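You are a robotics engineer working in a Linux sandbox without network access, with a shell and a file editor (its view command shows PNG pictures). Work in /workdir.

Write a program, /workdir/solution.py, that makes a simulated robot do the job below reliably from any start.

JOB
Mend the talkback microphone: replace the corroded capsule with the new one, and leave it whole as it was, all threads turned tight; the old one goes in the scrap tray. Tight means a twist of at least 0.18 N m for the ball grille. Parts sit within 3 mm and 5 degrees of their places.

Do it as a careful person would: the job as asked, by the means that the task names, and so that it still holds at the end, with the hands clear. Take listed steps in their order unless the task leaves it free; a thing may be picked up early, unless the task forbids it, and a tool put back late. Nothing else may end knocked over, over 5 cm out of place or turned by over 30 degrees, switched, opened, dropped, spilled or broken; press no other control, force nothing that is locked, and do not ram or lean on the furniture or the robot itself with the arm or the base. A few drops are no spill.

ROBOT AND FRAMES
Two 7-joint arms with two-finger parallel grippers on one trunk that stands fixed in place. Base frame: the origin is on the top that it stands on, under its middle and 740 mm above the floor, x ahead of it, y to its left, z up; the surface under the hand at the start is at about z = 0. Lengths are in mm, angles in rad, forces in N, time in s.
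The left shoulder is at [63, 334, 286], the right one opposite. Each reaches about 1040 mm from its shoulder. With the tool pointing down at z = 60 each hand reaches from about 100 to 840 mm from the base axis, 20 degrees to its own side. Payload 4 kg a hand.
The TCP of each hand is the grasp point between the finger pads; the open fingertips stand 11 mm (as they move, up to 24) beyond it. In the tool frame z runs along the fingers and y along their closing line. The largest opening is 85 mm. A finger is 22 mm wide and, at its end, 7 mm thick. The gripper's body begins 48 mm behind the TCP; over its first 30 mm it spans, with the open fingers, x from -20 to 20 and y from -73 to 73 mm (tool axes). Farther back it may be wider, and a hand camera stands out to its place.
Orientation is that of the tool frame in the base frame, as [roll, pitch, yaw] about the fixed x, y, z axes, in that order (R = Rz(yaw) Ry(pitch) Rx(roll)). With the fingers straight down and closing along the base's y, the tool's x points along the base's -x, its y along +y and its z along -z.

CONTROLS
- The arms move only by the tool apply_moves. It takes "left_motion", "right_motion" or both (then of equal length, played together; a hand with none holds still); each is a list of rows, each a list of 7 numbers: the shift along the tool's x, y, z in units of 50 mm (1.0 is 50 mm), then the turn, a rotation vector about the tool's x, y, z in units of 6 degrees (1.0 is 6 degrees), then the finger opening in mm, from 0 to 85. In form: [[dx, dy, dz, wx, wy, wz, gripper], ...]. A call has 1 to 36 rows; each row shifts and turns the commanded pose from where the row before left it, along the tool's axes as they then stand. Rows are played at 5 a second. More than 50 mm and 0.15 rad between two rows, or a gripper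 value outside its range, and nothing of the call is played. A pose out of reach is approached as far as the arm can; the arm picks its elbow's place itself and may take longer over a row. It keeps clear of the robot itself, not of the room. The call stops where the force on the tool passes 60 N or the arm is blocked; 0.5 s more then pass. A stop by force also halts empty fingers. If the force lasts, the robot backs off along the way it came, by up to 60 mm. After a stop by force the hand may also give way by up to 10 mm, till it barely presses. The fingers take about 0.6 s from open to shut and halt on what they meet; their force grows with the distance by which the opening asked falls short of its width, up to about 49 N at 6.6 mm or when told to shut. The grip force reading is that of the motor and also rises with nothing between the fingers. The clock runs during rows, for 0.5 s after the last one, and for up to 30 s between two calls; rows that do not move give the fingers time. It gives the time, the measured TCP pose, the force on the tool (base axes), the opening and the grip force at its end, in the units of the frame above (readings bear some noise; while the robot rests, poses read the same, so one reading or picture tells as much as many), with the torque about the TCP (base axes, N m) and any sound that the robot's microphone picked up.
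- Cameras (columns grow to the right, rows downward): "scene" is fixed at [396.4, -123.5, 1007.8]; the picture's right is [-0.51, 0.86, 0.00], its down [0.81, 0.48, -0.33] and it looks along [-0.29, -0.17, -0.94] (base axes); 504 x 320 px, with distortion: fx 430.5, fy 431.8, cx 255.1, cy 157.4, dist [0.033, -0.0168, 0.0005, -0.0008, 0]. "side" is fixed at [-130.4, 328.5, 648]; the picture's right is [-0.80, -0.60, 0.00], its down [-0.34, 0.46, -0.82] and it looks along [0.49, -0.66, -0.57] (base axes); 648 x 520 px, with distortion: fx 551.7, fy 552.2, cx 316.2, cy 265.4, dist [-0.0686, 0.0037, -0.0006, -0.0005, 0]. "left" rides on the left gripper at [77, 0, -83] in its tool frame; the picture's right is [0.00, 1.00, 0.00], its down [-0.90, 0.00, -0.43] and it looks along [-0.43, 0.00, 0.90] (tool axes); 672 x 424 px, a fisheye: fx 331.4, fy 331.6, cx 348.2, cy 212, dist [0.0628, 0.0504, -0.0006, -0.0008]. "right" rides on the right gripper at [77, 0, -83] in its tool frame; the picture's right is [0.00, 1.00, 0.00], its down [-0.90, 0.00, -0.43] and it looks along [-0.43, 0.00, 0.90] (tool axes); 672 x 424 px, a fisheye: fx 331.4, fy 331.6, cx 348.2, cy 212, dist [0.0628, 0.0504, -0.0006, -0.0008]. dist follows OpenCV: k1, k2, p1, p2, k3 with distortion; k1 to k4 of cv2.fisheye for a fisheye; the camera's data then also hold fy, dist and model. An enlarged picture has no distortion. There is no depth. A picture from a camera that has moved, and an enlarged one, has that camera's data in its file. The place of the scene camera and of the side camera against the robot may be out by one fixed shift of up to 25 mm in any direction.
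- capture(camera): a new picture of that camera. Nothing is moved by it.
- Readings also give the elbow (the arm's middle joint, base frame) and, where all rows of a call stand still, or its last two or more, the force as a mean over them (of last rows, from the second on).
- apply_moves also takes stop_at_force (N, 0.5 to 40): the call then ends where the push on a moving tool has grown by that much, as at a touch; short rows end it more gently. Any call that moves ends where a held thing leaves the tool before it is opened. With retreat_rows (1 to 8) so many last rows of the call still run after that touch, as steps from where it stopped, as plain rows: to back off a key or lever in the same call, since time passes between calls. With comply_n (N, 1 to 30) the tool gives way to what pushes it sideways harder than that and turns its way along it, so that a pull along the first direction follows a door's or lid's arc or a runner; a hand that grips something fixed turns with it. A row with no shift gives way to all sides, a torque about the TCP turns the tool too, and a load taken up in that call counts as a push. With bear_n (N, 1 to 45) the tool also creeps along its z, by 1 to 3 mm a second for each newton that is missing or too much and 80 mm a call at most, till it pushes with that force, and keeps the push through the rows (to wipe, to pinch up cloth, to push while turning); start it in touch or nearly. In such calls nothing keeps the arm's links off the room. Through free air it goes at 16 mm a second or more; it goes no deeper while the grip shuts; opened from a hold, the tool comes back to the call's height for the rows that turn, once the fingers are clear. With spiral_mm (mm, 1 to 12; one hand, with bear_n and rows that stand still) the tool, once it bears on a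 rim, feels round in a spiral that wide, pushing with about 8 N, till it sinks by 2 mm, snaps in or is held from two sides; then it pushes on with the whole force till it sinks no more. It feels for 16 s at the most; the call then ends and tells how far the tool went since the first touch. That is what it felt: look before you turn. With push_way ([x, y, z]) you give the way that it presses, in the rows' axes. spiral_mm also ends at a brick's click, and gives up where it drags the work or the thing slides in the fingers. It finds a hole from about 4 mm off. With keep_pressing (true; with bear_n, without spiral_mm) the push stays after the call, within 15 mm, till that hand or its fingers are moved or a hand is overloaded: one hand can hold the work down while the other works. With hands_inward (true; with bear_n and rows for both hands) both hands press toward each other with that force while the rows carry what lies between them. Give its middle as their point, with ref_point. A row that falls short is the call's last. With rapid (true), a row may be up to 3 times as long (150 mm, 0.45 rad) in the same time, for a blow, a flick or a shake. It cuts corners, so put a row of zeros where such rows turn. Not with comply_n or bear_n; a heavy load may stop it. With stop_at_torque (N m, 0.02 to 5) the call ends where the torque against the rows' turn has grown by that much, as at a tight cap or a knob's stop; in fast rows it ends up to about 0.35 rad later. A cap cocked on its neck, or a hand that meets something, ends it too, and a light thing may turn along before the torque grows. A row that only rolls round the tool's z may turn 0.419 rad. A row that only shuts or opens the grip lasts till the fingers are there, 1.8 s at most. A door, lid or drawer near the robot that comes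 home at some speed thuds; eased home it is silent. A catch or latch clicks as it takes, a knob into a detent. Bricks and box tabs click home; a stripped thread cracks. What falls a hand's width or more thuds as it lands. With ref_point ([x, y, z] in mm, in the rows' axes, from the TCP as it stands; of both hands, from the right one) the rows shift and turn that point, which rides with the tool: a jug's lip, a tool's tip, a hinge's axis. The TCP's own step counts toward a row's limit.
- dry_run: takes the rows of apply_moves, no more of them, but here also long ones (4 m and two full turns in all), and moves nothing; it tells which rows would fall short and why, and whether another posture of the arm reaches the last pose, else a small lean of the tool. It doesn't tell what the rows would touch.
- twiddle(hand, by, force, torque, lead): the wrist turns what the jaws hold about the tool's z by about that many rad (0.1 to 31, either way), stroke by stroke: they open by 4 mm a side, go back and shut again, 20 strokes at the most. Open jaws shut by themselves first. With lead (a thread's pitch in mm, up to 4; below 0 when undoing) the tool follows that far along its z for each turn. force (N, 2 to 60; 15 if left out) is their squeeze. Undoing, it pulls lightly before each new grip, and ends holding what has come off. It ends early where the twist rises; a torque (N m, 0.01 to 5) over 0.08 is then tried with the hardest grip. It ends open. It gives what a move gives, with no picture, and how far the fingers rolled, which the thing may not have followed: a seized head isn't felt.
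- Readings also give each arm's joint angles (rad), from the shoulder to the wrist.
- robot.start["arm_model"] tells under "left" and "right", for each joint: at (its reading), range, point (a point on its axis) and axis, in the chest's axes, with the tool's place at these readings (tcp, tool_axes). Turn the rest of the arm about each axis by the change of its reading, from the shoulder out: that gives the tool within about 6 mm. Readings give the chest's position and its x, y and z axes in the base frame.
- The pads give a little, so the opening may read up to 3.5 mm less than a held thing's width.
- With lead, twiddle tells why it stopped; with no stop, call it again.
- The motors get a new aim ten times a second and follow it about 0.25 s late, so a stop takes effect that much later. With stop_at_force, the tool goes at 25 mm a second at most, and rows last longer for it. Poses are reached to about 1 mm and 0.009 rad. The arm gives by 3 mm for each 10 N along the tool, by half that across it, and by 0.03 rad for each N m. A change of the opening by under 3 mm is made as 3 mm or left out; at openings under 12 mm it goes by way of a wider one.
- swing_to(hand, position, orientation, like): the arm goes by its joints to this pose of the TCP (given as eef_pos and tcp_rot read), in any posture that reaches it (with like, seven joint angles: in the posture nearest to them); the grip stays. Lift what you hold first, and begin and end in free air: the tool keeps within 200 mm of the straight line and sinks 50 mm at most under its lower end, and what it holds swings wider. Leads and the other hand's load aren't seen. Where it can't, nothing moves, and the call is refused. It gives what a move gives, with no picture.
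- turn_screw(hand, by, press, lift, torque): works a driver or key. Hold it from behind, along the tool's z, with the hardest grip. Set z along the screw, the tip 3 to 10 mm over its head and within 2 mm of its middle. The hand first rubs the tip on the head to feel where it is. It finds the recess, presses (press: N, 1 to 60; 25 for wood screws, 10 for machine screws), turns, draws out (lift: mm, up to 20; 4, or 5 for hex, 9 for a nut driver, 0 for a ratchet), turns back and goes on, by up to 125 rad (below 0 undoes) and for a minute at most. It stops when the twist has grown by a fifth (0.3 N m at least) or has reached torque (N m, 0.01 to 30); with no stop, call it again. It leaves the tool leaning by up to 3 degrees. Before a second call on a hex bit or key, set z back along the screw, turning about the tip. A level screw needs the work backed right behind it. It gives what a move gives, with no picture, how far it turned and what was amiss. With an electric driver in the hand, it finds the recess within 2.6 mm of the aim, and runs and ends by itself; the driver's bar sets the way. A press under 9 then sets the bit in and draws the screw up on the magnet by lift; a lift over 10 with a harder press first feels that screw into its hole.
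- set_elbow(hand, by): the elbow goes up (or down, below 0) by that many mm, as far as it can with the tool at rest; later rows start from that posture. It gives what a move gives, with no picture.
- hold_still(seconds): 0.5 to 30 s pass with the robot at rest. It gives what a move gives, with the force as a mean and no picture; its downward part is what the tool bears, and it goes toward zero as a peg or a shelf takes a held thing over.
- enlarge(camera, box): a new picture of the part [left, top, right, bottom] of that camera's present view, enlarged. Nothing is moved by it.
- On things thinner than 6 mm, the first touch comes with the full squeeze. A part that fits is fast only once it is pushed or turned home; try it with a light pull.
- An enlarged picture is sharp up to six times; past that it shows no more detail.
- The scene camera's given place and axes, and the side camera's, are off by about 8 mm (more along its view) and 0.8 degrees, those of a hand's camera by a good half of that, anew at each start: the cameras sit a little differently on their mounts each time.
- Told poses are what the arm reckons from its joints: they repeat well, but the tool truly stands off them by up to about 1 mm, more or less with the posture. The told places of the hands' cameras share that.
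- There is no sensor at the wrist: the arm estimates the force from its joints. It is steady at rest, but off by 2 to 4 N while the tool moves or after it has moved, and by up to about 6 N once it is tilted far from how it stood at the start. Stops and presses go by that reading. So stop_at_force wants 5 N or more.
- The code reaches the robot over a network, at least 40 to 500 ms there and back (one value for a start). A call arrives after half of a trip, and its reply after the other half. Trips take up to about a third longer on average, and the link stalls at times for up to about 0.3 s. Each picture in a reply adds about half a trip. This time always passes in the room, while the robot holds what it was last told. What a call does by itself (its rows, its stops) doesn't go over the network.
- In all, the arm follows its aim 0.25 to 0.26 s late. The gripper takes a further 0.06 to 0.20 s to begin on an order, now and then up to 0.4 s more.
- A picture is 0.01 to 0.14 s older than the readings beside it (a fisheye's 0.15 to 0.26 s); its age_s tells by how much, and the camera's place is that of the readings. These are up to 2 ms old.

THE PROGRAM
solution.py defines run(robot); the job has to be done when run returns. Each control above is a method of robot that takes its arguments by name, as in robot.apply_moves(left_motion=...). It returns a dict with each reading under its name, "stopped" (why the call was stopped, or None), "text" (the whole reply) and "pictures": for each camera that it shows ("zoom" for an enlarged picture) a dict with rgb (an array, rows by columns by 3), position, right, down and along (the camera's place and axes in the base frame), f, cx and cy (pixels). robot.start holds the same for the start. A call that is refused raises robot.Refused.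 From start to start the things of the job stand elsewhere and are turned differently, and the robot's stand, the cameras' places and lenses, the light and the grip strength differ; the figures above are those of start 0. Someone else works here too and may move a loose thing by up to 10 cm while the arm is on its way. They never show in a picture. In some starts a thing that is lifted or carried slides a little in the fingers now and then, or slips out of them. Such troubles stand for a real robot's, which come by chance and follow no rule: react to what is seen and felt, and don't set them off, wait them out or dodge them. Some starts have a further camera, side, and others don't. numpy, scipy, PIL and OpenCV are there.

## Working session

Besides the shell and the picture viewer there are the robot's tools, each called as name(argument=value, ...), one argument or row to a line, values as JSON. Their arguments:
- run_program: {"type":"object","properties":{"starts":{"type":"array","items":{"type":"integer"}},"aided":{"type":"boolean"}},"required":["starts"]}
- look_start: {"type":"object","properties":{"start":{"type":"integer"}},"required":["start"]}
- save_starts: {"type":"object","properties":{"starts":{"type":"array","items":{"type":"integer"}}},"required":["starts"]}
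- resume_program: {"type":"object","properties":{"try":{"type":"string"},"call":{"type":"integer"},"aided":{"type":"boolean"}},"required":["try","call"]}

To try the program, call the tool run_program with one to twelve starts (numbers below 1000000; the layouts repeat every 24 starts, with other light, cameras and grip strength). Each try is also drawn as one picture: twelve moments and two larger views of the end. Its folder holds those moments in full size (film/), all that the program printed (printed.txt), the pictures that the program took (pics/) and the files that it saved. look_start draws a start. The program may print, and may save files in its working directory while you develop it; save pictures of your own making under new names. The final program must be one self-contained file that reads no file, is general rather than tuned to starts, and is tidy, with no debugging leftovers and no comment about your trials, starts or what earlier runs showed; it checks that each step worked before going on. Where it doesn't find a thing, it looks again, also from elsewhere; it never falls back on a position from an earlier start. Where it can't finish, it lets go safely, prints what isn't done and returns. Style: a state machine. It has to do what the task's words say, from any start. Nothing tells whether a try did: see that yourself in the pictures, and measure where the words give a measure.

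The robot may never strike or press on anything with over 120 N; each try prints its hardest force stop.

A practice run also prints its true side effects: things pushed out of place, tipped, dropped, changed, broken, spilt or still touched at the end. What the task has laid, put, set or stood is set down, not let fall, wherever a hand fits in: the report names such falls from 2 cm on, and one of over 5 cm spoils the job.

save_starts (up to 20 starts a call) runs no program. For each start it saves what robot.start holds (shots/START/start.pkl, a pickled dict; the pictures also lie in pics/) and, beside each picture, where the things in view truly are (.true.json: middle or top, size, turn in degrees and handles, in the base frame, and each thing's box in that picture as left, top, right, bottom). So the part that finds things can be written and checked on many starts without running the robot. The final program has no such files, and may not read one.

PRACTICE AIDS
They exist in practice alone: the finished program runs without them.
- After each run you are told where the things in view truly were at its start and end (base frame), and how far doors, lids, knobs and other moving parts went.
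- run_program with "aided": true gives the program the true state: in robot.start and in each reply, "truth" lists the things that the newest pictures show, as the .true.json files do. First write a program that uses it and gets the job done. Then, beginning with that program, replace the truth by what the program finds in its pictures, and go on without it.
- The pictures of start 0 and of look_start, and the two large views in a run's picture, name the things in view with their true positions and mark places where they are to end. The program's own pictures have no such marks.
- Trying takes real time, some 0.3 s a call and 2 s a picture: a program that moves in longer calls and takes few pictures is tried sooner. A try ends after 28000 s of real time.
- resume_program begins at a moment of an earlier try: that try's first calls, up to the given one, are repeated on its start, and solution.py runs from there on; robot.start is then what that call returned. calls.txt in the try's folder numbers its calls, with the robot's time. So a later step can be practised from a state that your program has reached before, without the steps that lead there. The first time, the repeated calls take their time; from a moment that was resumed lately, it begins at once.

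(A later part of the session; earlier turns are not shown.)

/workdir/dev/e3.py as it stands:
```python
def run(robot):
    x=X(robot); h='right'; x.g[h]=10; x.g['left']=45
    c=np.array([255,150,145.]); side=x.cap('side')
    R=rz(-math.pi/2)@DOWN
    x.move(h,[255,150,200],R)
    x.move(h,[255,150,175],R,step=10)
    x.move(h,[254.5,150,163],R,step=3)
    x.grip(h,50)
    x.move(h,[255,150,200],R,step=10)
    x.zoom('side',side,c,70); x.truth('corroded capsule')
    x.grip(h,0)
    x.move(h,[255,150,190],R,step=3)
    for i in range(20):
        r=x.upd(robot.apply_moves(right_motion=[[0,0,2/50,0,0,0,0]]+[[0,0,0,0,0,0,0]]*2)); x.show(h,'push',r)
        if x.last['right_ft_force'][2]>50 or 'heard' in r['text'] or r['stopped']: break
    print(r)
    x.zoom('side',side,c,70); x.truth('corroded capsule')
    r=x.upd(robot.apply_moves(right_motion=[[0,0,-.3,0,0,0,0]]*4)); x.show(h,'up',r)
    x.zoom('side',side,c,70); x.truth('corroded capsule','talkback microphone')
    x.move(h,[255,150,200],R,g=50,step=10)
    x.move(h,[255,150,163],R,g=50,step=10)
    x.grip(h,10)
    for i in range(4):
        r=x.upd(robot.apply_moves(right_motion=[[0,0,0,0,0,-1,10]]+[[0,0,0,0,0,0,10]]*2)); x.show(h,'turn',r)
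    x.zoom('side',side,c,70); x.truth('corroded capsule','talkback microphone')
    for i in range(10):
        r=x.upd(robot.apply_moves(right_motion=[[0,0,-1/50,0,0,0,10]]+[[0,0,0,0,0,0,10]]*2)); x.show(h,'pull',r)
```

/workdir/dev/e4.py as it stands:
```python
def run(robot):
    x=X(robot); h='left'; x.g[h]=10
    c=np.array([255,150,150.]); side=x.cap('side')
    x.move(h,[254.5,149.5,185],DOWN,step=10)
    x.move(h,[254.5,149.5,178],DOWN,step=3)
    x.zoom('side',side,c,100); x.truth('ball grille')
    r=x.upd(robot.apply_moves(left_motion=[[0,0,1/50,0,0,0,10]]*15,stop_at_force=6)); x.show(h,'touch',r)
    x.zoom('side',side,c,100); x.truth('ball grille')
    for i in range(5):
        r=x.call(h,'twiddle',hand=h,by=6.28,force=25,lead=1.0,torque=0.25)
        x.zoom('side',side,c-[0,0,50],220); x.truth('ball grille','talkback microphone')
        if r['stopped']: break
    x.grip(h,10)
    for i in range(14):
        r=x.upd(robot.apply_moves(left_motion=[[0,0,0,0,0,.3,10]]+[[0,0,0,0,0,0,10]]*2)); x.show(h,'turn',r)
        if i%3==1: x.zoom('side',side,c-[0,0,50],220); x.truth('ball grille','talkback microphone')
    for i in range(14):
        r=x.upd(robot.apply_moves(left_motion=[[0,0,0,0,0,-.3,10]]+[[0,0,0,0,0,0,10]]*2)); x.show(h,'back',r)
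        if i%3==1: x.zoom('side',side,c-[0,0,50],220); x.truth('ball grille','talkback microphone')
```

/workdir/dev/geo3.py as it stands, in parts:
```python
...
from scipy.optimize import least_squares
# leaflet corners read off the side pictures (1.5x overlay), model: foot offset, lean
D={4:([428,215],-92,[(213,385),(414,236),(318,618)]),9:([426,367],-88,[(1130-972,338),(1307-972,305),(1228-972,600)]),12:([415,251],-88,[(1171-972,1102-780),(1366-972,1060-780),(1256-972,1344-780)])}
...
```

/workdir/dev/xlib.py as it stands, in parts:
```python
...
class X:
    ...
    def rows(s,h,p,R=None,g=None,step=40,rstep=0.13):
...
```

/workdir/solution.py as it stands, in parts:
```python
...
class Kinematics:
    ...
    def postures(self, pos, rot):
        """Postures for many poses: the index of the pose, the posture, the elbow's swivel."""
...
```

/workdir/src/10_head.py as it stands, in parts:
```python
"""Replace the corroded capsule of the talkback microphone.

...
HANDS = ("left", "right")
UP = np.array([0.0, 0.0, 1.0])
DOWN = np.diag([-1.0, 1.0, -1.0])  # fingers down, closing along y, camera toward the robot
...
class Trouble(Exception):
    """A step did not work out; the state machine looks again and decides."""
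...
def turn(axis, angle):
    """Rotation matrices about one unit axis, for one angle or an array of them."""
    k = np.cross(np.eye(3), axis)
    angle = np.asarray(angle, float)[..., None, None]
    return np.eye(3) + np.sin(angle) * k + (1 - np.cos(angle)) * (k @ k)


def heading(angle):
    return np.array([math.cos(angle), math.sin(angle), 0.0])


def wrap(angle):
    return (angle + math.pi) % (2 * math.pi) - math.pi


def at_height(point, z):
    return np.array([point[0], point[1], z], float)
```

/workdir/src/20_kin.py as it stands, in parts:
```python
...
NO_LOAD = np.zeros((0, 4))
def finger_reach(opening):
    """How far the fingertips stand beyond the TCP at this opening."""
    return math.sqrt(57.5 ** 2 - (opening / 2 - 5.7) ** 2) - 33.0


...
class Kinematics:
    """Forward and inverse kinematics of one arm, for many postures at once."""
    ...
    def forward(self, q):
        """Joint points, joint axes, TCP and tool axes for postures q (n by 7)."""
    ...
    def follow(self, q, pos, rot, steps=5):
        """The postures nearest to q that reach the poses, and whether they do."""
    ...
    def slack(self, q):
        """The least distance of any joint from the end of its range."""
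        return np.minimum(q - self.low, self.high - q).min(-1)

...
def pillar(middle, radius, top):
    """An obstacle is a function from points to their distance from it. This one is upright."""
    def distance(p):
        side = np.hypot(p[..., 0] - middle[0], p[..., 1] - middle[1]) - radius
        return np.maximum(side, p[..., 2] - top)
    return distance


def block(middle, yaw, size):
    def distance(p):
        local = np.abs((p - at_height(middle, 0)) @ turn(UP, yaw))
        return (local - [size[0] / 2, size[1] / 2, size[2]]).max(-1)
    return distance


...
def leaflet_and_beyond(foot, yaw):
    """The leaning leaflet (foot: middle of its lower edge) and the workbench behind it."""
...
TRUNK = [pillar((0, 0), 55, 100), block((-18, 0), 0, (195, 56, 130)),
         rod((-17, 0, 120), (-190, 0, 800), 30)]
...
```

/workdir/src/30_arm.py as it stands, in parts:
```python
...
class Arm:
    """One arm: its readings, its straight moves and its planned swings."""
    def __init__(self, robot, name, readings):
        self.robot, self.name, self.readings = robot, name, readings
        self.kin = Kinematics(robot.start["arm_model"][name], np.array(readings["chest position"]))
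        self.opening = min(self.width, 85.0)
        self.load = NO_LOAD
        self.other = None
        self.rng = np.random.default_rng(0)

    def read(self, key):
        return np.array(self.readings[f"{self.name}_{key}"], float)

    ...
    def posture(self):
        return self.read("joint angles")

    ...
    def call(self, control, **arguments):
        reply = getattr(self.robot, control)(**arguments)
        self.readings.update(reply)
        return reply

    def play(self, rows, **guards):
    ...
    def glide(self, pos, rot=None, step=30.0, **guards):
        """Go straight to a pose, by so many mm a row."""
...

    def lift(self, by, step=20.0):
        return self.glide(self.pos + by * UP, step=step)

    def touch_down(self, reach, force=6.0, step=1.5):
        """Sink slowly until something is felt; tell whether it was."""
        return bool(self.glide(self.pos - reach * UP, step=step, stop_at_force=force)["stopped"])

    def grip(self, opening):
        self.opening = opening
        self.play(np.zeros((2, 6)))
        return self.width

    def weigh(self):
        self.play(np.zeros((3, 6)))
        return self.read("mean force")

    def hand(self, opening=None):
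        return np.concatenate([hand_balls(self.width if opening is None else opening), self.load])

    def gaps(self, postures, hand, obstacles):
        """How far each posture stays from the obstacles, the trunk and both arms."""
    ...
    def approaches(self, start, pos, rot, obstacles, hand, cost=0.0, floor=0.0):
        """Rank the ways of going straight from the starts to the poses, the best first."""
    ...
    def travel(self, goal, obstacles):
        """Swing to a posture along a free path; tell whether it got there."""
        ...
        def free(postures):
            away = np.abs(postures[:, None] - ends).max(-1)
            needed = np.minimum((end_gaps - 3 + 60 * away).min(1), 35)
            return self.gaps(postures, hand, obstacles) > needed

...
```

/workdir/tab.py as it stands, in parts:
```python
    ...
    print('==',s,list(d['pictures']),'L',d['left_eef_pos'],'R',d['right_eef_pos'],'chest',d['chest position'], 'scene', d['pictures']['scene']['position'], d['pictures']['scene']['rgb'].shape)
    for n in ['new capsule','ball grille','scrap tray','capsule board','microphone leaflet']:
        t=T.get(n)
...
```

```bash
cd /workdir && cat > dev/aided_job.py <<'EOF'


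# ---------------------------------------------------------------- aided job (development only)
X_AXIS, Y_AXIS = np.eye(3)[:2]
YAWS = np.radians(np.arange(-180, 180, 15))
GRIP_AT = 10.0   # from the face to the middle of the grip
np.set_printoptions(precision=2, suppress=True, linewidth=220)


def downward(yaws=YAWS):
    return turn(UP, yaws) @ DOWN


def project(pic, P):
    v = np.array(P, float) - pic['position']; x, y, z = v @ pic['right'], v @ pic['down'], v @ pic['along']
    k = pic.get('dist')
    if pic.get('model') == 'fisheye':
        r = math.hypot(x, y) + 1e-9; th = math.atan2(r, z); td = th * (1 + k[0] * th**2 + k[1] * th**4 + k[2] * th**6 + k[3] * th**8); a, b = x / r * td, y / r * td
    else:
        a, b = x / z, y / z
    return np.array([pic['f'] * a + pic['cx'], pic.get('fy', pic['f']) * b + pic['cy']])


def side_grasps(face, axis, pitches, rolls, sides):
    level = np.column_stack([-axis, np.cross(UP, axis), -UP])
    table = [(p, r, s) for p in np.radians(pitches) for r in np.radians(rolls) for s in sides]
    rot = np.array([turn(axis, r) @ turn(level[:, 1], -p) @ level @ turn(UP, math.pi * s) for p, r, s in table])
    corners = np.array([(x, y, finger_reach(23)) for x in (-11, 11) for y in (-24, 24)])
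    height = 1.5 - (corners @ rot[:, 2].T).min(0)
    middle = face + GRIP_AT * axis
    pos = middle + rot[:, :, 2] * ((height - middle[2]) / rot[:, 2, 2])[:, None]
    return pos, rot, np.array(table)


class Job:
    def __init__(self, robot):
        self.robot = robot
        self.readings = dict(robot.start)
        self.arms = [Arm(robot, name, self.readings) for name in HANDS]
        self.arms[0].other, self.arms[1].other = self.arms[::-1]
        self.T = {}; self.plugs = {}
        self.note(robot.start)
        self.parked = set()
        self.top = 184; self.grille = None; self.capsule = None
        self.lens = {}
        for a in self.arms:
            p = robot.start['pictures'][a.name]
            self.lens[a.name] = (p, a.pos, a.rot)
        self.log = []

    def say(self, *a):
        print('%6.1f' % self.readings['time_s'], *a, flush=True)

    def show(self, arm, tag, r=None):
        extra = r and (r['stopped'], r.get('heard'))
        self.say(tag, arm.name, 'p', arm.pos, 'F', arm.read('ft_force'), 'w', arm.width, 'q', arm.posture, extra or '')

    def note(self, r):
        for t in r.get('truth') or []:
            if t['name'].endswith('plug'):
                self.plugs[(round(t['centre'][0] / 20), round(t['centre'][1] / 20))] = t
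            else:
                old = self.T.get(t['name'])
                if old and 'centre' in t and np.abs(np.subtract(old['centre'], t['centre'])).max() > 0.9:
                    self.say('   moved', t['name'], old['centre'], '->', t['centre'], t.get('yaw'), t.get('tilt'))
                self.T[t['name']] = t

    def snap(self, arm, tag, point=None, size=None):
        if point is None:
            r = arm.call('capture', camera=arm.name); p = r['pictures'].get(arm.name)
        else:
            p0, pos, rot = self.lens[arm.name]; M = arm.rot @ rot.T
            now = dict(p0, position=arm.pos + M @ (p0['position'] - pos), right=M @ p0['right'], down=M @ p0['down'], along=M @ p0['along'])
            uv = project(now, point); k = max(28, size / 2 * now['f'] / np.linalg.norm(point - now['position']))
            box = [int(b) for b in (max(0, uv[0] - k), max(0, uv[1] - k), min(672, uv[0] + k), min(424, uv[1] + k))]
            if box[2] - box[0] < 10 or box[3] - box[1] < 10: return
            r = arm.call('enlarge', camera=arm.name, box=box); p = r['pictures'].get('zoom')
        self.note(r)
        if p is not None:
            import pickle
            self.log.append(dict(tag=tag, hand=arm.name, pic=p, pos=arm.pos, rot=arm.rot, width=arm.width, truth=r.get('truth'), all=dict(self.T), time=r['time_s']))
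            pickle.dump(self.log, open('views.pkl', 'wb'))

    def at(self, name):
        return np.array(self.T[name]['centre'])

    @property
    def mic(self):
        return at_height(self.at('talkback microphone'), 0)

    def obstacles(self, top=True, capsule=True, grille=True, tray=True):
        T = self.T; L = T['microphone leaflet']; yaw = math.radians(L['yaw'] + 90)
        out = [leaflet_and_beyond(at_height(L['centre'], 0) - 75 * heading(yaw), yaw),
               pillar(self.mic, 62, 13), pillar(self.mic, 21, 128), pillar(self.mic, 15, 136)]
        if top and self.top > 136: out.append(pillar(self.mic, 28 if self.top > 170 else 13, self.top))
        if tray and 'scrap tray' in T: out.append(block(self.at('scrap tray'), math.radians(T['scrap tray']['yaw']), (136, 106, 27)))
        if 'capsule board' in T: out.append(block(self.at('capsule board'), math.radians(T['capsule board']['yaw']), (116, 96, 16)))
        for t in self.plugs.values():
            out.append(block(np.array(t['centre']), math.radians(t['yaw']), (81, 20, 16)))
            out.append(block(np.array(t['centre']) + [0, np.sign(t['centre'][1] - self.mic[1]) * 110, 0], 0, (20, 200, 8)))
        if capsule and self.capsule is not None: out.append(pillar(self.capsule, 22, 25))
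        if grille and self.grille is not None: out.append(pillar(self.grille, 30, 58))
        return out

    def park(self, arm):
        if arm.name in self.parked: return
        side = np.sign(arm.kin.shoulder[1])
        goal = np.array([130, 680 * side, 430.])
        for way in arm.approaches(goal, goal, downward(), self.obstacles(), arm.hand())[:5]:
            if arm.travel(way.posture, self.obstacles()):
                self.parked.add(arm.name); self.show(arm, 'parked'); return
        raise Trouble('cannot park')

    def rank(self, arms, start, pos, rot, obstacles, opening=None, cost=0.0, floor=0.0):
        ways = []
        for arm in arms:
            saved = dict(self.readings)
            if arm.other.name not in self.parked:
                self.readings[f'{arm.other.name}_joint angles'] = [0, 0, 0, 0, 0, 0, 0]
            ways += arm.approaches(start, pos, rot, obstacles, arm.hand(opening), cost + 1.5 * (arm.name in self.parked), floor)
            self.readings.update(saved)
        return sorted(ways, key=lambda w: w.score)

    def go(self, ways, tag):
        for way in ways[:6]:
            self.park(way.arm.other)
            self.parked.discard(way.arm.name)
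            if way.arm.travel(way.posture, self.obstacles()):
                self.show(way.arm, f'{tag} score {way.score:.2f} index {way.index}')
                return way
            self.say('travel failed', tag)
        raise Trouble(f'no way: {tag}')

    def run(self):
        for arm in self.arms:
            if arm.pos[2] < 425: arm.lift(430 - arm.pos[2], 40)
        rough = [lambda p: p[..., 2] - 300, lambda p: np.maximum(610 - p[..., 0], p[..., 2] - 600)]
        for arm in sorted(self.arms, key=lambda a: -abs(a.pos[1])):
            side = np.sign(arm.kin.shoulder[1]); goal = np.array([210, 200 * side, 430.])
            ways = arm.approaches(goal, goal, DOWN[None], rough, arm.hand())
            ok = any(arm.travel(w.posture, rough) for w in ways[:4])
            self.show(arm, f'survey {ok}')
        for arm in self.arms: self.snap(arm, 'survey')
        self.note(self.robot.capture(camera='scene'))
        self.capsule = self.at('new capsule')
        # calibration views and grille off
        way = self.go(self.rank(self.arms, self.mic + 270 * UP, self.mic + 163 * UP, downward(), self.obstacles(top=False), 85), 'over mic')
        arm = way.arm
        self.calibrate(arm)
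        arm.glide(self.mic + 215 * UP); self.snap(arm, 'grille near', self.mic + 150 * UP, 100)
        self.show(arm, 'down', arm.glide(self.mic + 163 * UP, step=8, stop_at_force=10))
        for i in range(4):
            r = arm.call('twiddle', hand=arm.name, by=-31, force=25, lead=-1.0); self.show(arm, 'undo', r)
            if r['stopped']: break
        arm.opening = 0
        self.show(arm, 'lift', arm.lift(55, 8)); self.say('weigh', arm.weigh())
        self.top = 162
        self.snap(arm, 'grille held'); hang = arm.pos[2] - self.T['ball grille']['foot_top_z'][0]
        self.say(self.T['ball grille'], self.T['talkback microphone'])
        arm.load = np.array([[0, 0, 5, 30.]])
        grid = np.array([(x, y, 0.) for x in range(120, 340, 20) for y in range(-600, 620, 20)])
        room = np.min([o(grid + UP) for o in self.obstacles() + TRUNK + [a.kin.column for a in self.arms]], 0)
        cost = 100 / np.clip(room, 1, 70) + np.linalg.norm(grid - self.mic, axis=1) / 300 + 3 * (np.linalg.norm(grid - self.capsule, axis=1) < 220)
        best = np.argsort(cost)[:40]
        rot = np.tile(downward(YAWS[::3]), (40, 1, 1)); pos = np.repeat(grid[best], 8, 0) + 36 * UP
        way = self.go(self.rank([arm], pos + 90 * UP, pos, rot, self.obstacles(), None, np.repeat(cost[best], 8), -5), 'grille spot')
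        self.snap(arm, 'grille held 2'); self.say(self.T['ball grille'])
        arm.glide(way.pos + 10 * UP, step=20, stop_at_force=15); self.say('touch', arm.touch_down(18)); self.show(arm, 'set')
        arm.grip(85); arm.load = NO_LOAD; arm.lift(110, 30)
        self.snap(arm, 'grille parked', at_height(way.pos, 30), 130); self.say(self.T['ball grille'])
        self.grille = self.at('ball grille')
        # old capsule
        way = self.go(self.rank([arm], self.mic + 250 * UP, self.mic + 163 * UP, downward(), self.obstacles(top=False), 50), 'over old')
        self.snap(arm, 'old', self.mic + 140 * UP, 80); self.snap(arm, 'old wide')
        old = [n for n in self.T if 'capsule' in n and n not in ('new capsule', 'capsule board')][0]; self.say(self.T[old])
        arm.opening = 50
        arm.glide(self.mic + 195 * UP); self.show(arm, 'down', arm.glide(self.mic + 163 * UP, step=8, stop_at_force=10))
        self.say('grip', arm.grip(0)); f0 = arm.weigh(); peak = 0
        for i in range(14):
            r = arm.play([[0, 0, -1 / 50, 0, 0, 0], [0] * 6, [0] * 6]); f = arm.read('mean force') - f0
            self.say('  pull', i, arm.pos[2], f, r.get('heard'), r['stopped']); peak = max(peak, -f[2])
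            if r.get('heard'): break
        self.say('PULL peak', peak, r.get('heard'))
        if not r.get('heard'):
            self.snap(arm, 'stuck'); self.say(self.T['talkback microphone'], self.T[old])
            arm.glide(self.mic + 163 * UP, step=1); arm.grip(50); arm.lift(60); return
        arm.lift(40, 10); self.top = 136
        arm.load = np.array([[0, 0, 12, 13.], [0, 0, 25, 9]])
        self.snap(arm, 'old held', arm.pos - 12 * UP, 70); self.say(self.T[old], self.T['talkback microphone'])
        tray = at_height(self.at('scrap tray'), 4 + 34)
        way = self.go(self.rank([arm], tray + 130 * UP, tray, downward(), self.obstacles(tray=False), 45, floor=-5), 'over tray')
        self.snap(arm, 'tray'); self.say(self.T[old]); tray = at_height(self.at('scrap tray'), 4 + 34)
        arm.glide(tray + 10 * UP, step=20, stop_at_force=15); self.say('touch', arm.touch_down(18)); self.show(arm, 'set')
        arm.grip(45); arm.load = NO_LOAD; arm.lift(150, 30); arm.grip(85)
        self.snap(arm, 'in tray'); self.say(self.T[old])
        # new capsule
        for attempt in range(4):
            self.capsule = self.at('new capsule')
            way = self.go(self.rank(self.arms, at_height(self.capsule, 260), at_height(self.capsule, 260), downward(), self.obstacles(), 85), 'look at new')
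            self.snap(way.arm, 'new wide'); self.snap(way.arm, 'new', self.at('new capsule'), 90)
            t = self.T['new capsule']; axis = heading(math.radians(t['yaw'])); self.capsule = self.at('new capsule')
            face = at_height(self.capsule, 11.5) - 16.5 * axis
            ways = self.direct(self.arms, face, axis)
            direct = bool(ways) and ways[0].score < 7
            self.say('direct', [round(w.score, 1) for w in ways[:3]])
            if not direct:
                pos, rot, table = side_grasps(face, axis, range(-40, 41, 10), (-10, 0, 10), (0, 1))
                ways = self.rank(self.arms, pos - 70 * rot[:, :, 2], pos, rot, self.obstacles(capsule=False), 40, table[:, 0] ** 2 + 4 * abs(table[:, 1]))
            way = self.go(ways, 'over new'); arm = way.arm
            arm.grip(40)
            self.snap(arm, 'new near', self.capsule, 90)
            if np.linalg.norm(self.at('new capsule') - self.capsule) > 2: arm.lift(60); continue
            self.show(arm, 'down', arm.glide(way.pos, way.rot, step=5, stop_at_force=10))
            self.say('grip', arm.grip(0)); self.show(arm, 'gripped')
            held_face, held_axis = arm.rot.T @ (face - arm.pos), arm.rot.T @ axis
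            self.capsule = None
            arm.glide(way.start + 20 * UP, step=15)
            arm.load = np.array([[*(held_face + k * held_axis), r] for k, r in ((7, 13), (19, 13), (28, 8))])
            self.snap(arm, 'new held', arm.pos + arm.rot @ (held_face + 8 * held_axis), 60); self.say(self.T['new capsule'], held_face, held_axis)
            if direct: break
            room = np.min([o(grid + UP) for o in self.obstacles() + TRUNK + [a.kin.column for a in self.arms]], 0)
            cost = 200 / np.clip(room, 1, 90) + np.linalg.norm(grid - face, axis=1) / 300
            best = np.argsort(cost)[:60]
            base = Rotation.align_vectors([X_AXIS, UP], [held_axis, way.rot.T @ UP], [1e3, 1])[0].as_matrix()
            yaws = np.tile(YAWS[::2], 60); rot = turn(UP, yaws) @ base
            spots = np.repeat(grid[best], 12, 0) + 11.5 * UP
            pos = spots - rot @ (held_face + 16.5 * held_axis)
            ways = self.rank([arm], pos + 70 * UP, pos, rot, self.obstacles(), 40, np.repeat(cost[best], 12), -3)
            seen = set(); good = []
            for w in ways:
                if w.index in seen: continue
                seen.add(w.index); a = heading(yaws[w.index]); load, arm.load = arm.load, NO_LOAD
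                d = self.direct([arm], spots[w.index] - 16.5 * a, a); arm.load = load
                if d and d[0].score < 5: good.append(w); break
            way = self.go(good, 'relay')
            arm.glide(way.pos + 8 * UP, step=20, stop_at_force=15); self.say('touch', arm.touch_down(14)); self.show(arm, 'set')
            arm.grip(40); arm.load = NO_LOAD; arm.lift(70); arm.grip(85)
            self.snap(arm, 'relaid'); self.say(self.T['new capsule'])
        way = self.go(self.inserts(arm, held_face, held_axis), 'over socket')
        self.snap(arm, 'insert wide')
        self.snap(arm, 'insert face', arm.pos + arm.rot @ (held_face + 8 * held_axis), 60)
        self.snap(arm, 'insert socket', self.mic + 136 * UP, 70)
        self.say(self.T['new capsule'], self.T['talkback microphone'])
        err = at_height(self.mic - self.at('new capsule'), 0); self.say('err', err)
        drop = self.T['new capsule']['foot_top_z'][0] - 136
        arm.glide(arm.pos + err - (drop - 5) * UP, step=5)
        self.snap(arm, 'insert near', self.mic + 150 * UP, 70); self.say(self.T['new capsule'])
        z = arm.pos[2]; self.say('touch', arm.touch_down(16, 7, 1.0)); self.show(arm, f'inserted {z - arm.pos[2]:.1f}')
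        self.snap(arm, 'inserted', self.mic + 150 * UP, 70); self.say(self.T['new capsule'])
        arm.grip(45); arm.load = NO_LOAD; self.top = 164
        arm.glide(arm.pos - 60 * arm.rot[:, 2] + 10 * UP, step=10)
        self.snap(arm, 'released', self.mic + 150 * UP, 70); self.say(self.T['new capsule'])
        arm.lift(50); arm.grip(85)
        way = self.go(self.rank(self.arms, self.mic + 250 * UP, self.mic + 163 * UP, downward(), self.obstacles(top=False), 50), 'over seat'); arm = way.arm
        self.snap(arm, 'seat', self.mic + 140 * UP, 80)
        arm.grip(0); arm.glide(self.mic + 196 * UP); self.say('touch', arm.touch_down(16, 6, 1.0)); self.show(arm, 'on top'); f0 = arm.weigh()
        for i in range(30):
            r = arm.play([[0, 0, 0.7 / 50, 0, 0, 0], [0] * 6, [0] * 6]); f = arm.read('mean force')
            self.say('  press', i, arm.pos[2], f, r.get('heard'), r['stopped'])
            if r.get('heard') or f[2] > 50: break
        arm.lift(70); arm.grip(85); self.snap(arm, 'seated', self.mic + 140 * UP, 80); self.say(self.T['new capsule'])
        # grille back
        for attempt in range(3):
            spot = self.grille = at_height(self.at('ball grille'), 0)
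            way = self.go(self.rank(self.arms, spot + 150 * UP, spot + 35 * UP, downward(), self.obstacles(grille=False), 85), 'over grille'); arm = way.arm
            self.snap(arm, 'grille again', spot + 30 * UP, 130); self.snap(arm, 'grille wide')
            if np.linalg.norm(at_height(self.at('ball grille'), 0) - spot) < 2: break
        self.show(arm, 'down', arm.glide(way.pos, step=8, stop_at_force=10)); self.say('grip', arm.grip(0))
        self.grille = None; arm.lift(90); arm.load = np.array([[0, 0, 5, 30.]])
        way = self.go(self.rank([arm], self.mic + 225 * UP, self.mic + 166 * UP, downward(), self.obstacles(top=False)[:2]), 'grille over mic')
        self.snap(arm, 'closing'); self.say(self.T['ball grille'], self.T['talkback microphone'])
        arm.glide(self.mic + 174 * UP, step=5, stop_at_force=10); self.say('touch', arm.touch_down(14, 6, 1.0)); self.show(arm, 'on thread')
        for i in range(4):
            r = arm.call('twiddle', hand=arm.name, by=12.6, force=25, lead=1.0, torque=0.32); self.show(arm, 'do', r)
            self.say([l for l in r['text'].split('\n') if not l.startswith(('left_', 'right_', 'chest', 'time_s'))])
            if r['stopped']: break
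        arm.load = NO_LOAD; arm.grip(85); arm.lift(100); self.top = 184
        self.snap(arm, 'closed'); self.say(self.T['ball grille'], self.T['talkback microphone'])
        self.park(arm)

    def calibrate(self, arm):
        rot = arm.rot; q7 = arm.posture[6]
        self.snap(arm, 'cal', self.mic + 60 * UP, 190)
        for a, z in ((1, 330), (2, 250)):
            angle = wrap(q7 + a * 2.1); angle = np.clip(angle, -2.9, 2.9) - arm.posture[6]
            n = math.ceil(abs(angle) / 0.4)
            arm.play([[0, 0, 0, 0, 0, angle / n / math.radians(6)]] * n); arm.glide(self.mic + z * UP)
            self.show(arm, 'cal'); self.snap(arm, 'cal', self.mic + 60 * UP, 190)
        angle = -arm.posture[6]; n = math.ceil(abs(angle) / 0.4)
        arm.play([[0, 0, 0, 0, 0, angle / n / math.radians(6)]] * n); self.show(arm, 'cal end'); self.snap(arm, 'cal wide')

    def inserts(self, arm, face, axis):
        base = Rotation.align_vectors([-UP, Y_AXIS], [axis, Y_AXIS], [1e3, 1])[0].as_matrix()
        rot = turn(UP, YAWS) @ base
        pos = self.mic + 164 * UP - rot @ face
        load, arm.load = arm.load, NO_LOAD
        ways = self.rank([arm], pos + 45 * UP, pos, rot, self.obstacles(top=False)[:3] + self.obstacles(top=False)[4:], 45)
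        arm.load = load
        return ways

    def direct(self, arms, face, axis):
        pos, rot, table = side_grasps(face, axis, (0, 10, 20, 30), (-8, 0, 8), (0,))
        ways = []
        for arm in arms:
            extra = np.zeros(len(pos))
            for k in range(1, len(pos), 3):
                found = self.inserts(arm, rot[k].T @ (face - pos[k]), rot[k].T @ axis)
                extra[k - 1:k + 2] = 0.3 * found[0].score if found else 100
            ways += self.rank([arm], pos - 70 * rot[:, :, 2], pos, rot, self.obstacles(capsule=False), 40, extra + 4 * abs(table[:, 1]) + (table[:, 0] - 0.3) ** 2)
        return sorted(ways, key=lambda w: w.score)


def run(robot):
    try:
        Job(robot).run()
    except Trouble as e:
        print('TROUBLE', e)
EOF
cat > dev/mock.py <<'EOF'
"""Kinematic stand-in for the robot, to exercise the planning offline."""
import pickle,json,glob,sys,time,numpy as np,math
from scipy.spatial.transform import Rotation
def load_truth(s):
    T={};P={}
    for k in (s,s+24,s-24):
        for f in glob.glob(f'/workdir/shots/{k}/pics/*.true.json'):
            for t in json.load(open(f))['things']:
                if t['name'].endswith('plug'): P[tuple(t['centre'])]=t
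                else: T.setdefault(t['name'],t)
    g=T['ball grille']['centre']
    T.setdefault('talkback microphone',dict(name='talkback microphone',centre=[g[0],g[1],68]))
    T.setdefault('scrap tray',dict(name='scrap tray',centre=[g[0]-30,g[1]-195,13],yaw=-90))
    c=T['new capsule']['centre']
    if 'capsule board' not in T:
        b=np.array([g[0]-20,g[1]+200,7.])
        if abs(c[0]-b[0])<72 and abs(c[1]-b[1])<82: b[0]=c[0]+(80 if c[0]<b[0] else -80)
        T['capsule board']=dict(name='capsule board',centre=list(b),yaw=-90)
    T['corroded capsule']=dict(name='corroded capsule',centre=[g[0],g[1],145.5])
    return T,list(P.values())
class Mock:
    class Refused(Exception): pass
    def __init__(s,start,S):
        s.start=pickle.load(open(f'/workdir/shots/{start}/start.pkl','rb')); s.T,s.P=load_truth(start); s.start['truth']=list(s.T.values())+s.P
        s.K={h:S.Kinematics(s.start['arm_model'][h],np.array(s.start['chest position'])) for h in S.HANDS}
        s.q={h:np.array(s.start[h+'_joint angles']) for h in S.HANDS}; s.w={h:85. for h in S.HANDS}; s.t=0; s.held={}; s.swings=0
    def fk(s,h):
        _,_,p,R=s.K[h].forward(s.q[h][None]); return p[0],R[0]
    def reply(s,**k):
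        r=dict(time_s=s.t,stopped=None,text='',pictures={})
        for h in s.q:
            p,R=s.fk(h)
            if h in s.held:
                n,c,a=s.held[h]; t=dict(s.T[n]); t['centre']=list(p+R@c); a=R@a; t['yaw']=math.degrees(math.atan2(a[1],a[0])); t['foot_top_z']=[t['centre'][2]-16.5,0]; s.T[n]=t
            r.update({h+'_eef_pos':p,h+'_tcp_rot':Rotation.from_matrix(R).as_euler('xyz'),h+'_joint angles':s.q[h],h+'_gripper_width':s.w[h],h+'_ft_force':[0,0,0],h+'_mean force':[0,0,0]})
        r['truth']=list(s.T.values())+s.P; r.update(k); return r
    def take(s,h):
        p,R=s.fk(h)
        for n,w in (('ball grille',52.4),('new capsule',22.8),('corroded capsule',22.8)):
            t=s.T[n]
            if np.linalg.norm(t['centre']-p)<24:
                y=math.radians(t.get('yaw',0)); s.held[h]=(n,R.T@(t['centre']-p),R.T@[math.cos(y),math.sin(y),0]); s.w[h]=w; return
        s.w[h]=0
    def apply_moves(s,left_motion=None,right_motion=None,**k):
        h='left' if left_motion else 'right'; rows=left_motion or right_motion; p,R=s.fk(h); K=s.K[h]
        for r in rows:
            p=p+R@np.array(r[:3])*50; R=R@Rotation.from_rotvec(np.radians(6)*np.array(r[3:6])).as_matrix()
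            q,ok=K.follow(s.q[h][None],p[None],R[None]); s.q[h]=q[0]; s.t+=.2
            if not ok[0] or K.slack(q)[0]<0: print('   MOCK: falls short',h,p,q[0]); break
        g=rows[-1][6]
        if g<15:
            if h not in s.held: s.take(h)
        else: s.reply(); s.held.pop(h,None); s.w[h]=g
        s.t+=.8; return s.reply(heard='pop')
    def swing_to(s,hand,position,orientation,like):
        s.t+=1.3+np.abs(like-s.q[hand]).max()/.33; s.swings+=1; s.q[hand]=np.array(like); return s.reply()
    def twiddle(s,hand,**k):
        s.t+=40; s.take(hand); return s.reply(stopped='x')
    def capture(s,camera): return s.reply()
    def enlarge(s,camera,box): return s.reply()
if __name__=='__main__':
    sys.path.insert(0,'/workdir'); import solution as S
    for a in sys.argv[1:]:
        t=time.time(); m=Mock(int(a),S); print('=====',a); S.run(m); print('END',a,'sim',round(m.t),'cpu',round(time.time()-t,1),'swings',m.swings)
EOF
cat src/10_head.py src/20_kin.py src/30_arm.py dev/aided_job.py > solution.py; python3 dev/mock.py 3 | cut -c1-220
```

```text
===== 3
   2.8 survey False left p [367.74 506.93 429.92] F [0. 0. 0.] w 85.0 q [-0.1   0.1   0.5   1.37 -0.05  1.69 -2.55] 
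   2.8 survey False right p [374.49  31.39 430.  ] F [0. 0. 0.] w 85.0 q [ 0.87  0.42  0.03  0.92 -0.01  1.8   2.3 ] 
   9.3 parked left p [130. 680. 430.] F [0. 0. 0.] w 85.0 q [-1.38  0.11  0.    1.35 -0.    1.68 -2.55] 
  11.9 over mic score 1.44 index 13 right p [255. 150. 270.] F [0. 0. 0.] w 85.0 q [ 1.18  0.53  0.    1.27 -0.    1.35  2.22] 
   MOCK: falls short right [255. 150. 270.] [ 1.04  0.54 -0.26  1.26  0.14  1.35  3.26]
   MOCK: falls short right [255. 150. 290.] [ 1.04  0.53 -0.26  1.21  0.13  1.41  3.26]
  14.3 cal right p [255. 150. 290.] F [0. 0. 0.] w 85.0 q [ 1.04  0.53 -0.26  1.21  0.13  1.41  3.26] 
   MOCK: falls short right [255. 150. 290.] [ 0.99  0.54 -0.35  1.21  0.18  1.42  3.62]
   MOCK: falls short right [255. 150. 270.] [ 0.99  0.55 -0.35  1.26  0.18  1.36  3.61]
  16.3 cal right p [255. 150. 270.] F [0. 0. 0.] w 85.0 q [ 0.99  0.55 -0.35  1.26  0.18  1.36  3.61] 
   MOCK: falls short right [255. 150. 270.] [ 0.94  0.57 -0.43  1.26  0.23  1.37  3.94]
  17.3 cal end right p [255. 150. 270.] F [0. 0. 0.] w 85.0 q [ 0.94  0.57 -0.43  1.26  0.23  1.37  3.94] 
   MOCK: falls short right [255.  150.  242.5] [ 0.94  0.59 -0.42  1.32  0.24  1.29  3.93]
   MOCK: falls short right [255.   150.   234.55] [ 0.94  0.59 -0.42  1.33  0.24  1.27  3.92]
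  19.3 down right p [255.   150.   234.55] F [0. 0. 0.] w 85.0 q [ 0.94  0.59 -0.42  1.33  0.24  1.27  3.92] (None, 'pop')
  59.3 undo right p [255.   150.   234.55] F [0. 0. 0.] w 0.0 q [ 0.94  0.59 -0.42  1.33  0.24  1.27  3.92] ('x', None)
   MOCK: falls short right [255.   150.   242.41] [ 0.94  0.59 -0.42  1.32  0.24  1.29  3.93]
  60.3 lift right p [255.   150.   242.41] F [0. 0. 0.] w 0.0 q [ 0.94  0.59 -0.42  1.32  0.24  1.29  3.93] (None, 'pop')
   MOCK: falls short right [255.   150.   242.41] [ 0.94  0.59 -0.42  1.32  0.24  1.29  3.93]
  61.3 weigh [0. 0. 0.]
  61.3 {'name': 'ball grille', 'centre': [255.0, 150.0, 156.0], 'size': [53.0, 53.0, 56.0], 'yaw': -90.0, 'tilt': 0, 'foot_top_z': [128.0, 184.0], 'box': [347, 258, 376, 292]} {'name': 'talkback microphone', 'centre': [2
TROUBLE no way: grille spot
END 3 sim 61 cpu 15.5 swings 3
```

```bash
cd /workdir && cat > /tmp/t1.py <<'EOF'
import sys; sys.path[:0]=['/workdir','/workdir/dev']
import solution as S, mock, numpy as np, time
from solution import *
m=mock.Mock(3,S); j=Job(m)
for arm in j.arms: arm.lift(430-arm.pos[2],40)
rough = [lambda p: p[..., 2] - 300, lambda p: np.maximum(610 - p[..., 0], p[..., 2] - 600)]
arm=j.arms[0]; goal=np.array([210,200,430.])
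t=time.time(); ways=arm.approaches(goal,goal,DOWN[None],rough,arm.hand()); print(len(ways),time.time()-t)
i,q,sw=arm.kin.postures(goal[None],DOWN[None]); print(len(q))
print(arm.gaps(q,arm.hand(),rough))
print(arm.gaps(arm.posture[None],arm.hand(),rough))
print(arm.kin.axes, arm.kin.tool)
EOF
python3 /tmp/t1.py
```

```text
19 0.01111459732055664
21
[13.46 25.91 21.49 14.57 13.46 20.67 25.91 21.49 14.57 13.44 25.47 27.29 25.9  21.48 14.55 13.44 20.66 25.47 25.9  21.48 14.55]
[30.49]
[[ 0.  0. -1.]
 [ 0.  1.  0.]
 [-0. -0.  1.]
 [ 0.  1. -0.]
 [-0.  0.  1.]
 [ 0.  1.  0.]
 [-0. -0.  1.]] [[-1. -0. -0.]
 [ 0. -1. -0.]
 [-0. -0.  1.]]
```

```bash
cd /workdir && cat >> /tmp/t1.py <<'EOF'
arm=j.arms[1]; print(arm.kin.axes, arm.kin.tool)
import cProfile,pstats
m=mock.Mock(3,S)
cProfile.run('S.run(m)','/tmp/prof')
pstats.Stats('/tmp/prof').sort_stats('cumtime').print_stats(14)
EOF
python3 /tmp/t1.py | grep -v MOCK | tail -60 | cut -c1-170
```

```text
19 0.010965108871459961
21
[13.46 25.91 21.49 14.57 13.46 20.67 25.91 21.49 14.57 13.44 25.47 27.29 25.9  21.48 14.55 13.44 20.66 25.47 25.9  21.48 14.55]
[30.49]
[[ 0.  0. -1.]
 [ 0.  1.  0.]
 [-0. -0.  1.]
 [ 0.  1. -0.]
 [-0.  0.  1.]
 [ 0.  1.  0.]
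 [-0. -0.  1.]] [[-1. -0. -0.]
 [ 0. -1. -0.]
 [-0. -0.  1.]]
[[ 0.  0.  1.]
 [-0.  1.  0.]
 [ 0. -0. -1.]
 [ 0.  1.  0.]
 [ 0. -0. -1.]
 [ 0.  1. -0.]
 [ 0. -0. -1.]] [[-1. -0. -0.]
 [ 0. -1.  0.]
 [-0.  0.  1.]]
   2.8 survey False left p [367.74 506.93 429.92] F [0. 0. 0.] w 85.0 q [-0.1   0.1   0.5   1.37 -0.05  1.69 -2.55] 
   2.8 survey False right p [374.49  31.39 430.  ] F [0. 0. 0.] w 85.0 q [ 0.87  0.42  0.03  0.92 -0.01  1.8   2.3 ] 
   9.3 parked left p [130. 680. 430.] F [0. 0. 0.] w 85.0 q [-1.38  0.11  0.    1.35 -0.    1.68 -2.55] 
  11.9 over mic score 1.44 index 13 right p [255. 150. 270.] F [0. 0. 0.] w 85.0 q [ 1.18  0.53  0.    1.27 -0.    1.35  2.22] 
  14.3 cal right p [255. 150. 290.] F [0. 0. 0.] w 85.0 q [ 1.04  0.53 -0.26  1.21  0.13  1.41  3.26] 
  16.3 cal right p [255. 150. 270.] F [0. 0. 0.] w 85.0 q [ 0.99  0.55 -0.35  1.26  0.18  1.36  3.61] 
  17.3 cal end right p [255. 150. 270.] F [0. 0. 0.] w 85.0 q [ 0.94  0.57 -0.43  1.26  0.23  1.37  3.94] 
  19.3 down right p [255.   150.   234.55] F [0. 0. 0.] w 85.0 q [ 0.94  0.59 -0.42  1.33  0.24  1.27  3.92] (None, 'pop')
  59.3 undo right p [255.   150.   234.55] F [0. 0. 0.] w 0.0 q [ 0.94  0.59 -0.42  1.33  0.24  1.27  3.92] ('x', None)
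  60.3 lift right p [255.   150.   242.41] F [0. 0. 0.] w 0.0 q [ 0.94  0.59 -0.42  1.32  0.24  1.29  3.93] (None, 'pop')
  61.3 weigh [0. 0. 0.]
  61.3 {'name': 'ball grille', 'centre': [255.0, 150.0, 156.0], 'size': [53.0, 53.0, 56.0], 'yaw': -90.0, 'tilt': 0, 'foot_top_z': [128.0, 184.0], 'box': [347, 258, 376, 
TROUBLE no way: grille spot
Wed Dec 30 23:38:12 2026    /tmp/prof

         12029723 function calls (12015044 primitive calls) in 18.227 seconds

   Ordered by: cumulative time
   List reduced from 289 to 14 due to restriction <14>

   ncalls  tottime  percall  cumtime  percall filename:lineno(function)
        1    0.000    0.000   18.266   18.266 {built-in method builtins.exec}
        1    0.000    0.000   18.266   18.266 <string>:1(<module>)
        1    0.000    0.000   18.266   18.266 /workdir/solution.py:723(run)
        1    0.000    0.000   18.265   18.265 /workdir/solution.py:544(run)
       10    0.000    0.000   17.568    1.757 /workdir/solution.py:386(travel)
14813/365    0.011    0.000   17.552    0.048 {built-in method builtins.any}
       10    0.000    0.000   17.552    1.755 /workdir/solution.py:551(<genexpr>)
       10    0.039    0.004   17.546    1.755 /workdir/solution.py:223(find_path)
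     4800    0.045    0.000   17.455    0.004 /workdir/solution.py:228(grow)
     4838    0.087    0.000   17.318    0.004 /workdir/solution.py:351(gaps)
     4810    0.167    0.000   17.233    0.004 /workdir/solution.py:394(free)
     9712    0.191    0.000    9.562    0.001 /workdir/solution.py:218(clearance)
    14806    1.592    0.000    7.029    0.000 /workdir/solution.py:99(forward)
   108911    1.253    0.000    5.225    0.000 /workdir/solution.py:40(turn)
```

```bash
cd /workdir && python3 - <<'EOF'
s=open('src/30_arm.py').read()
s=s.replace("(end_gaps - 3 + 60 * away).min(1), 35)","(end_gaps - 3 + 60 * away).min(1), 25)")
s=s.replace('''    def lift(self''','''    def roll(self, joint):
        """Roll the hand about its own axis until the last joint stands at this angle."""
        angle = (joint - self.posture[6]) * np.sign(self.kin.axes[6, 2])
        count = max(1, math.ceil(abs(angle) / 0.3))
        self.play([[0, 0, 0, 0, 0, angle / count / math.radians(6)]] * count)

    def lift(self''')
open('src/30_arm.py','w').write(s)
s=open('dev/aided_job.py').read()
s=s.replace("rough = [lambda p: p[..., 2] - 300,","rough = [lambda p: p[..., 2] - 200, lambda p: np.maximum(280 - p[..., 0], p[..., 2] - 300),")
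a=s.index("            angle = wrap(q7 + a * 2.1)"); b=s.index("    def inserts")
s=s[:a]+'''            arm.roll(np.clip(wrap(q7 + a * 2.1), -2.8, 2.8)); arm.glide(self.mic + z * UP)
            self.show(arm, 'cal'); self.snap(arm, 'cal', self.mic + 60 * UP, 190)
        arm.roll(0); self.show(arm, 'cal end'); self.snap(arm, 'cal wide')

'''+s[b:]
open('dev/aided_job.py','w').write(s)
EOF
cat > dev/mk_aided.sh <<'EOF'
cd /workdir; cat src/10_head.py src/20_kin.py src/30_arm.py dev/aided_job.py > solution.py
EOF
sh dev/mk_aided.sh; python3 dev/mock.py 3 | cut -c1-200
```

```text
===== 3
  24.4 survey True left p [210. 200. 430.] F [0. 0. 0.] w 85.0 q [ 0.71 -0.27  0.    1.69  0.    1.72  2.43] 
  28.0 survey True right p [ 210. -200.  430.] F [0. 0. 0.] w 85.0 q [ 0.71 -0.27  0.    1.69  0.    1.72  2.43] 
  37.0 parked left p [130. 680. 430.] F [0. 0. 0.] w 85.0 q [-1.38  0.11  0.    1.35 -0.    1.68  2.42] 
  40.7 over mic score 1.50 index 14 right p [255. 150. 270.] F [0. 0. 0.] w 85.0 q [ 1.18  0.53  0.    1.27 -0.    1.35  2.48] 
  45.7 cal right p [255. 150. 330.] F [0. 0. 0.] w 85.0 q [ 1.67  0.62  0.99  1.13 -0.51  1.63 -1.33] 
  49.1 cal right p [255. 150. 250.] F [0. 0. 0.] w 85.0 q [ 1.51  0.57  0.57  1.33 -0.31  1.33  0.27] 
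  50.1 cal end right p [255. 150. 250.] F [0. 0. 0.] w 85.0 q [ 1.55  0.59  0.64  1.33 -0.35  1.34  0.03] 
  53.5 down right p [255. 150. 163.] F [0. 0. 0.] w 85.0 q [ 1.54  0.67  0.6   1.48 -0.4   1.11  0.08] (None, 'pop')
  93.5 undo right p [255. 150. 163.] F [0. 0. 0.] w 52.4 q [ 1.54  0.67  0.6   1.48 -0.4   1.11  0.08] ('x', None)
  95.7 lift right p [255. 150. 218.] F [0. 0. 0.] w 52.4 q [ 1.55  0.61  0.63  1.39 -0.36  1.25  0.05] (None, 'pop')
  97.1 weigh [0. 0. 0.]
  97.1    moved ball grille [255.0, 150.0, 156.0] -> [np.float64(254.9999999999682), np.float64(149.9999999999358), np.float64(210.9999999999609)] -89.99999999999969 0
  97.1 {'name': 'ball grille', 'centre': [np.float64(254.9999999999682), np.float64(149.9999999999358), np.float64(210.9999999999609)], 'size': [53.0, 53.0, 56.0], 'yaw': -89.99999999999969, 'tilt': 0
TROUBLE no way: grille spot
END 3 sim 97 cpu 0.7 swings 9
```

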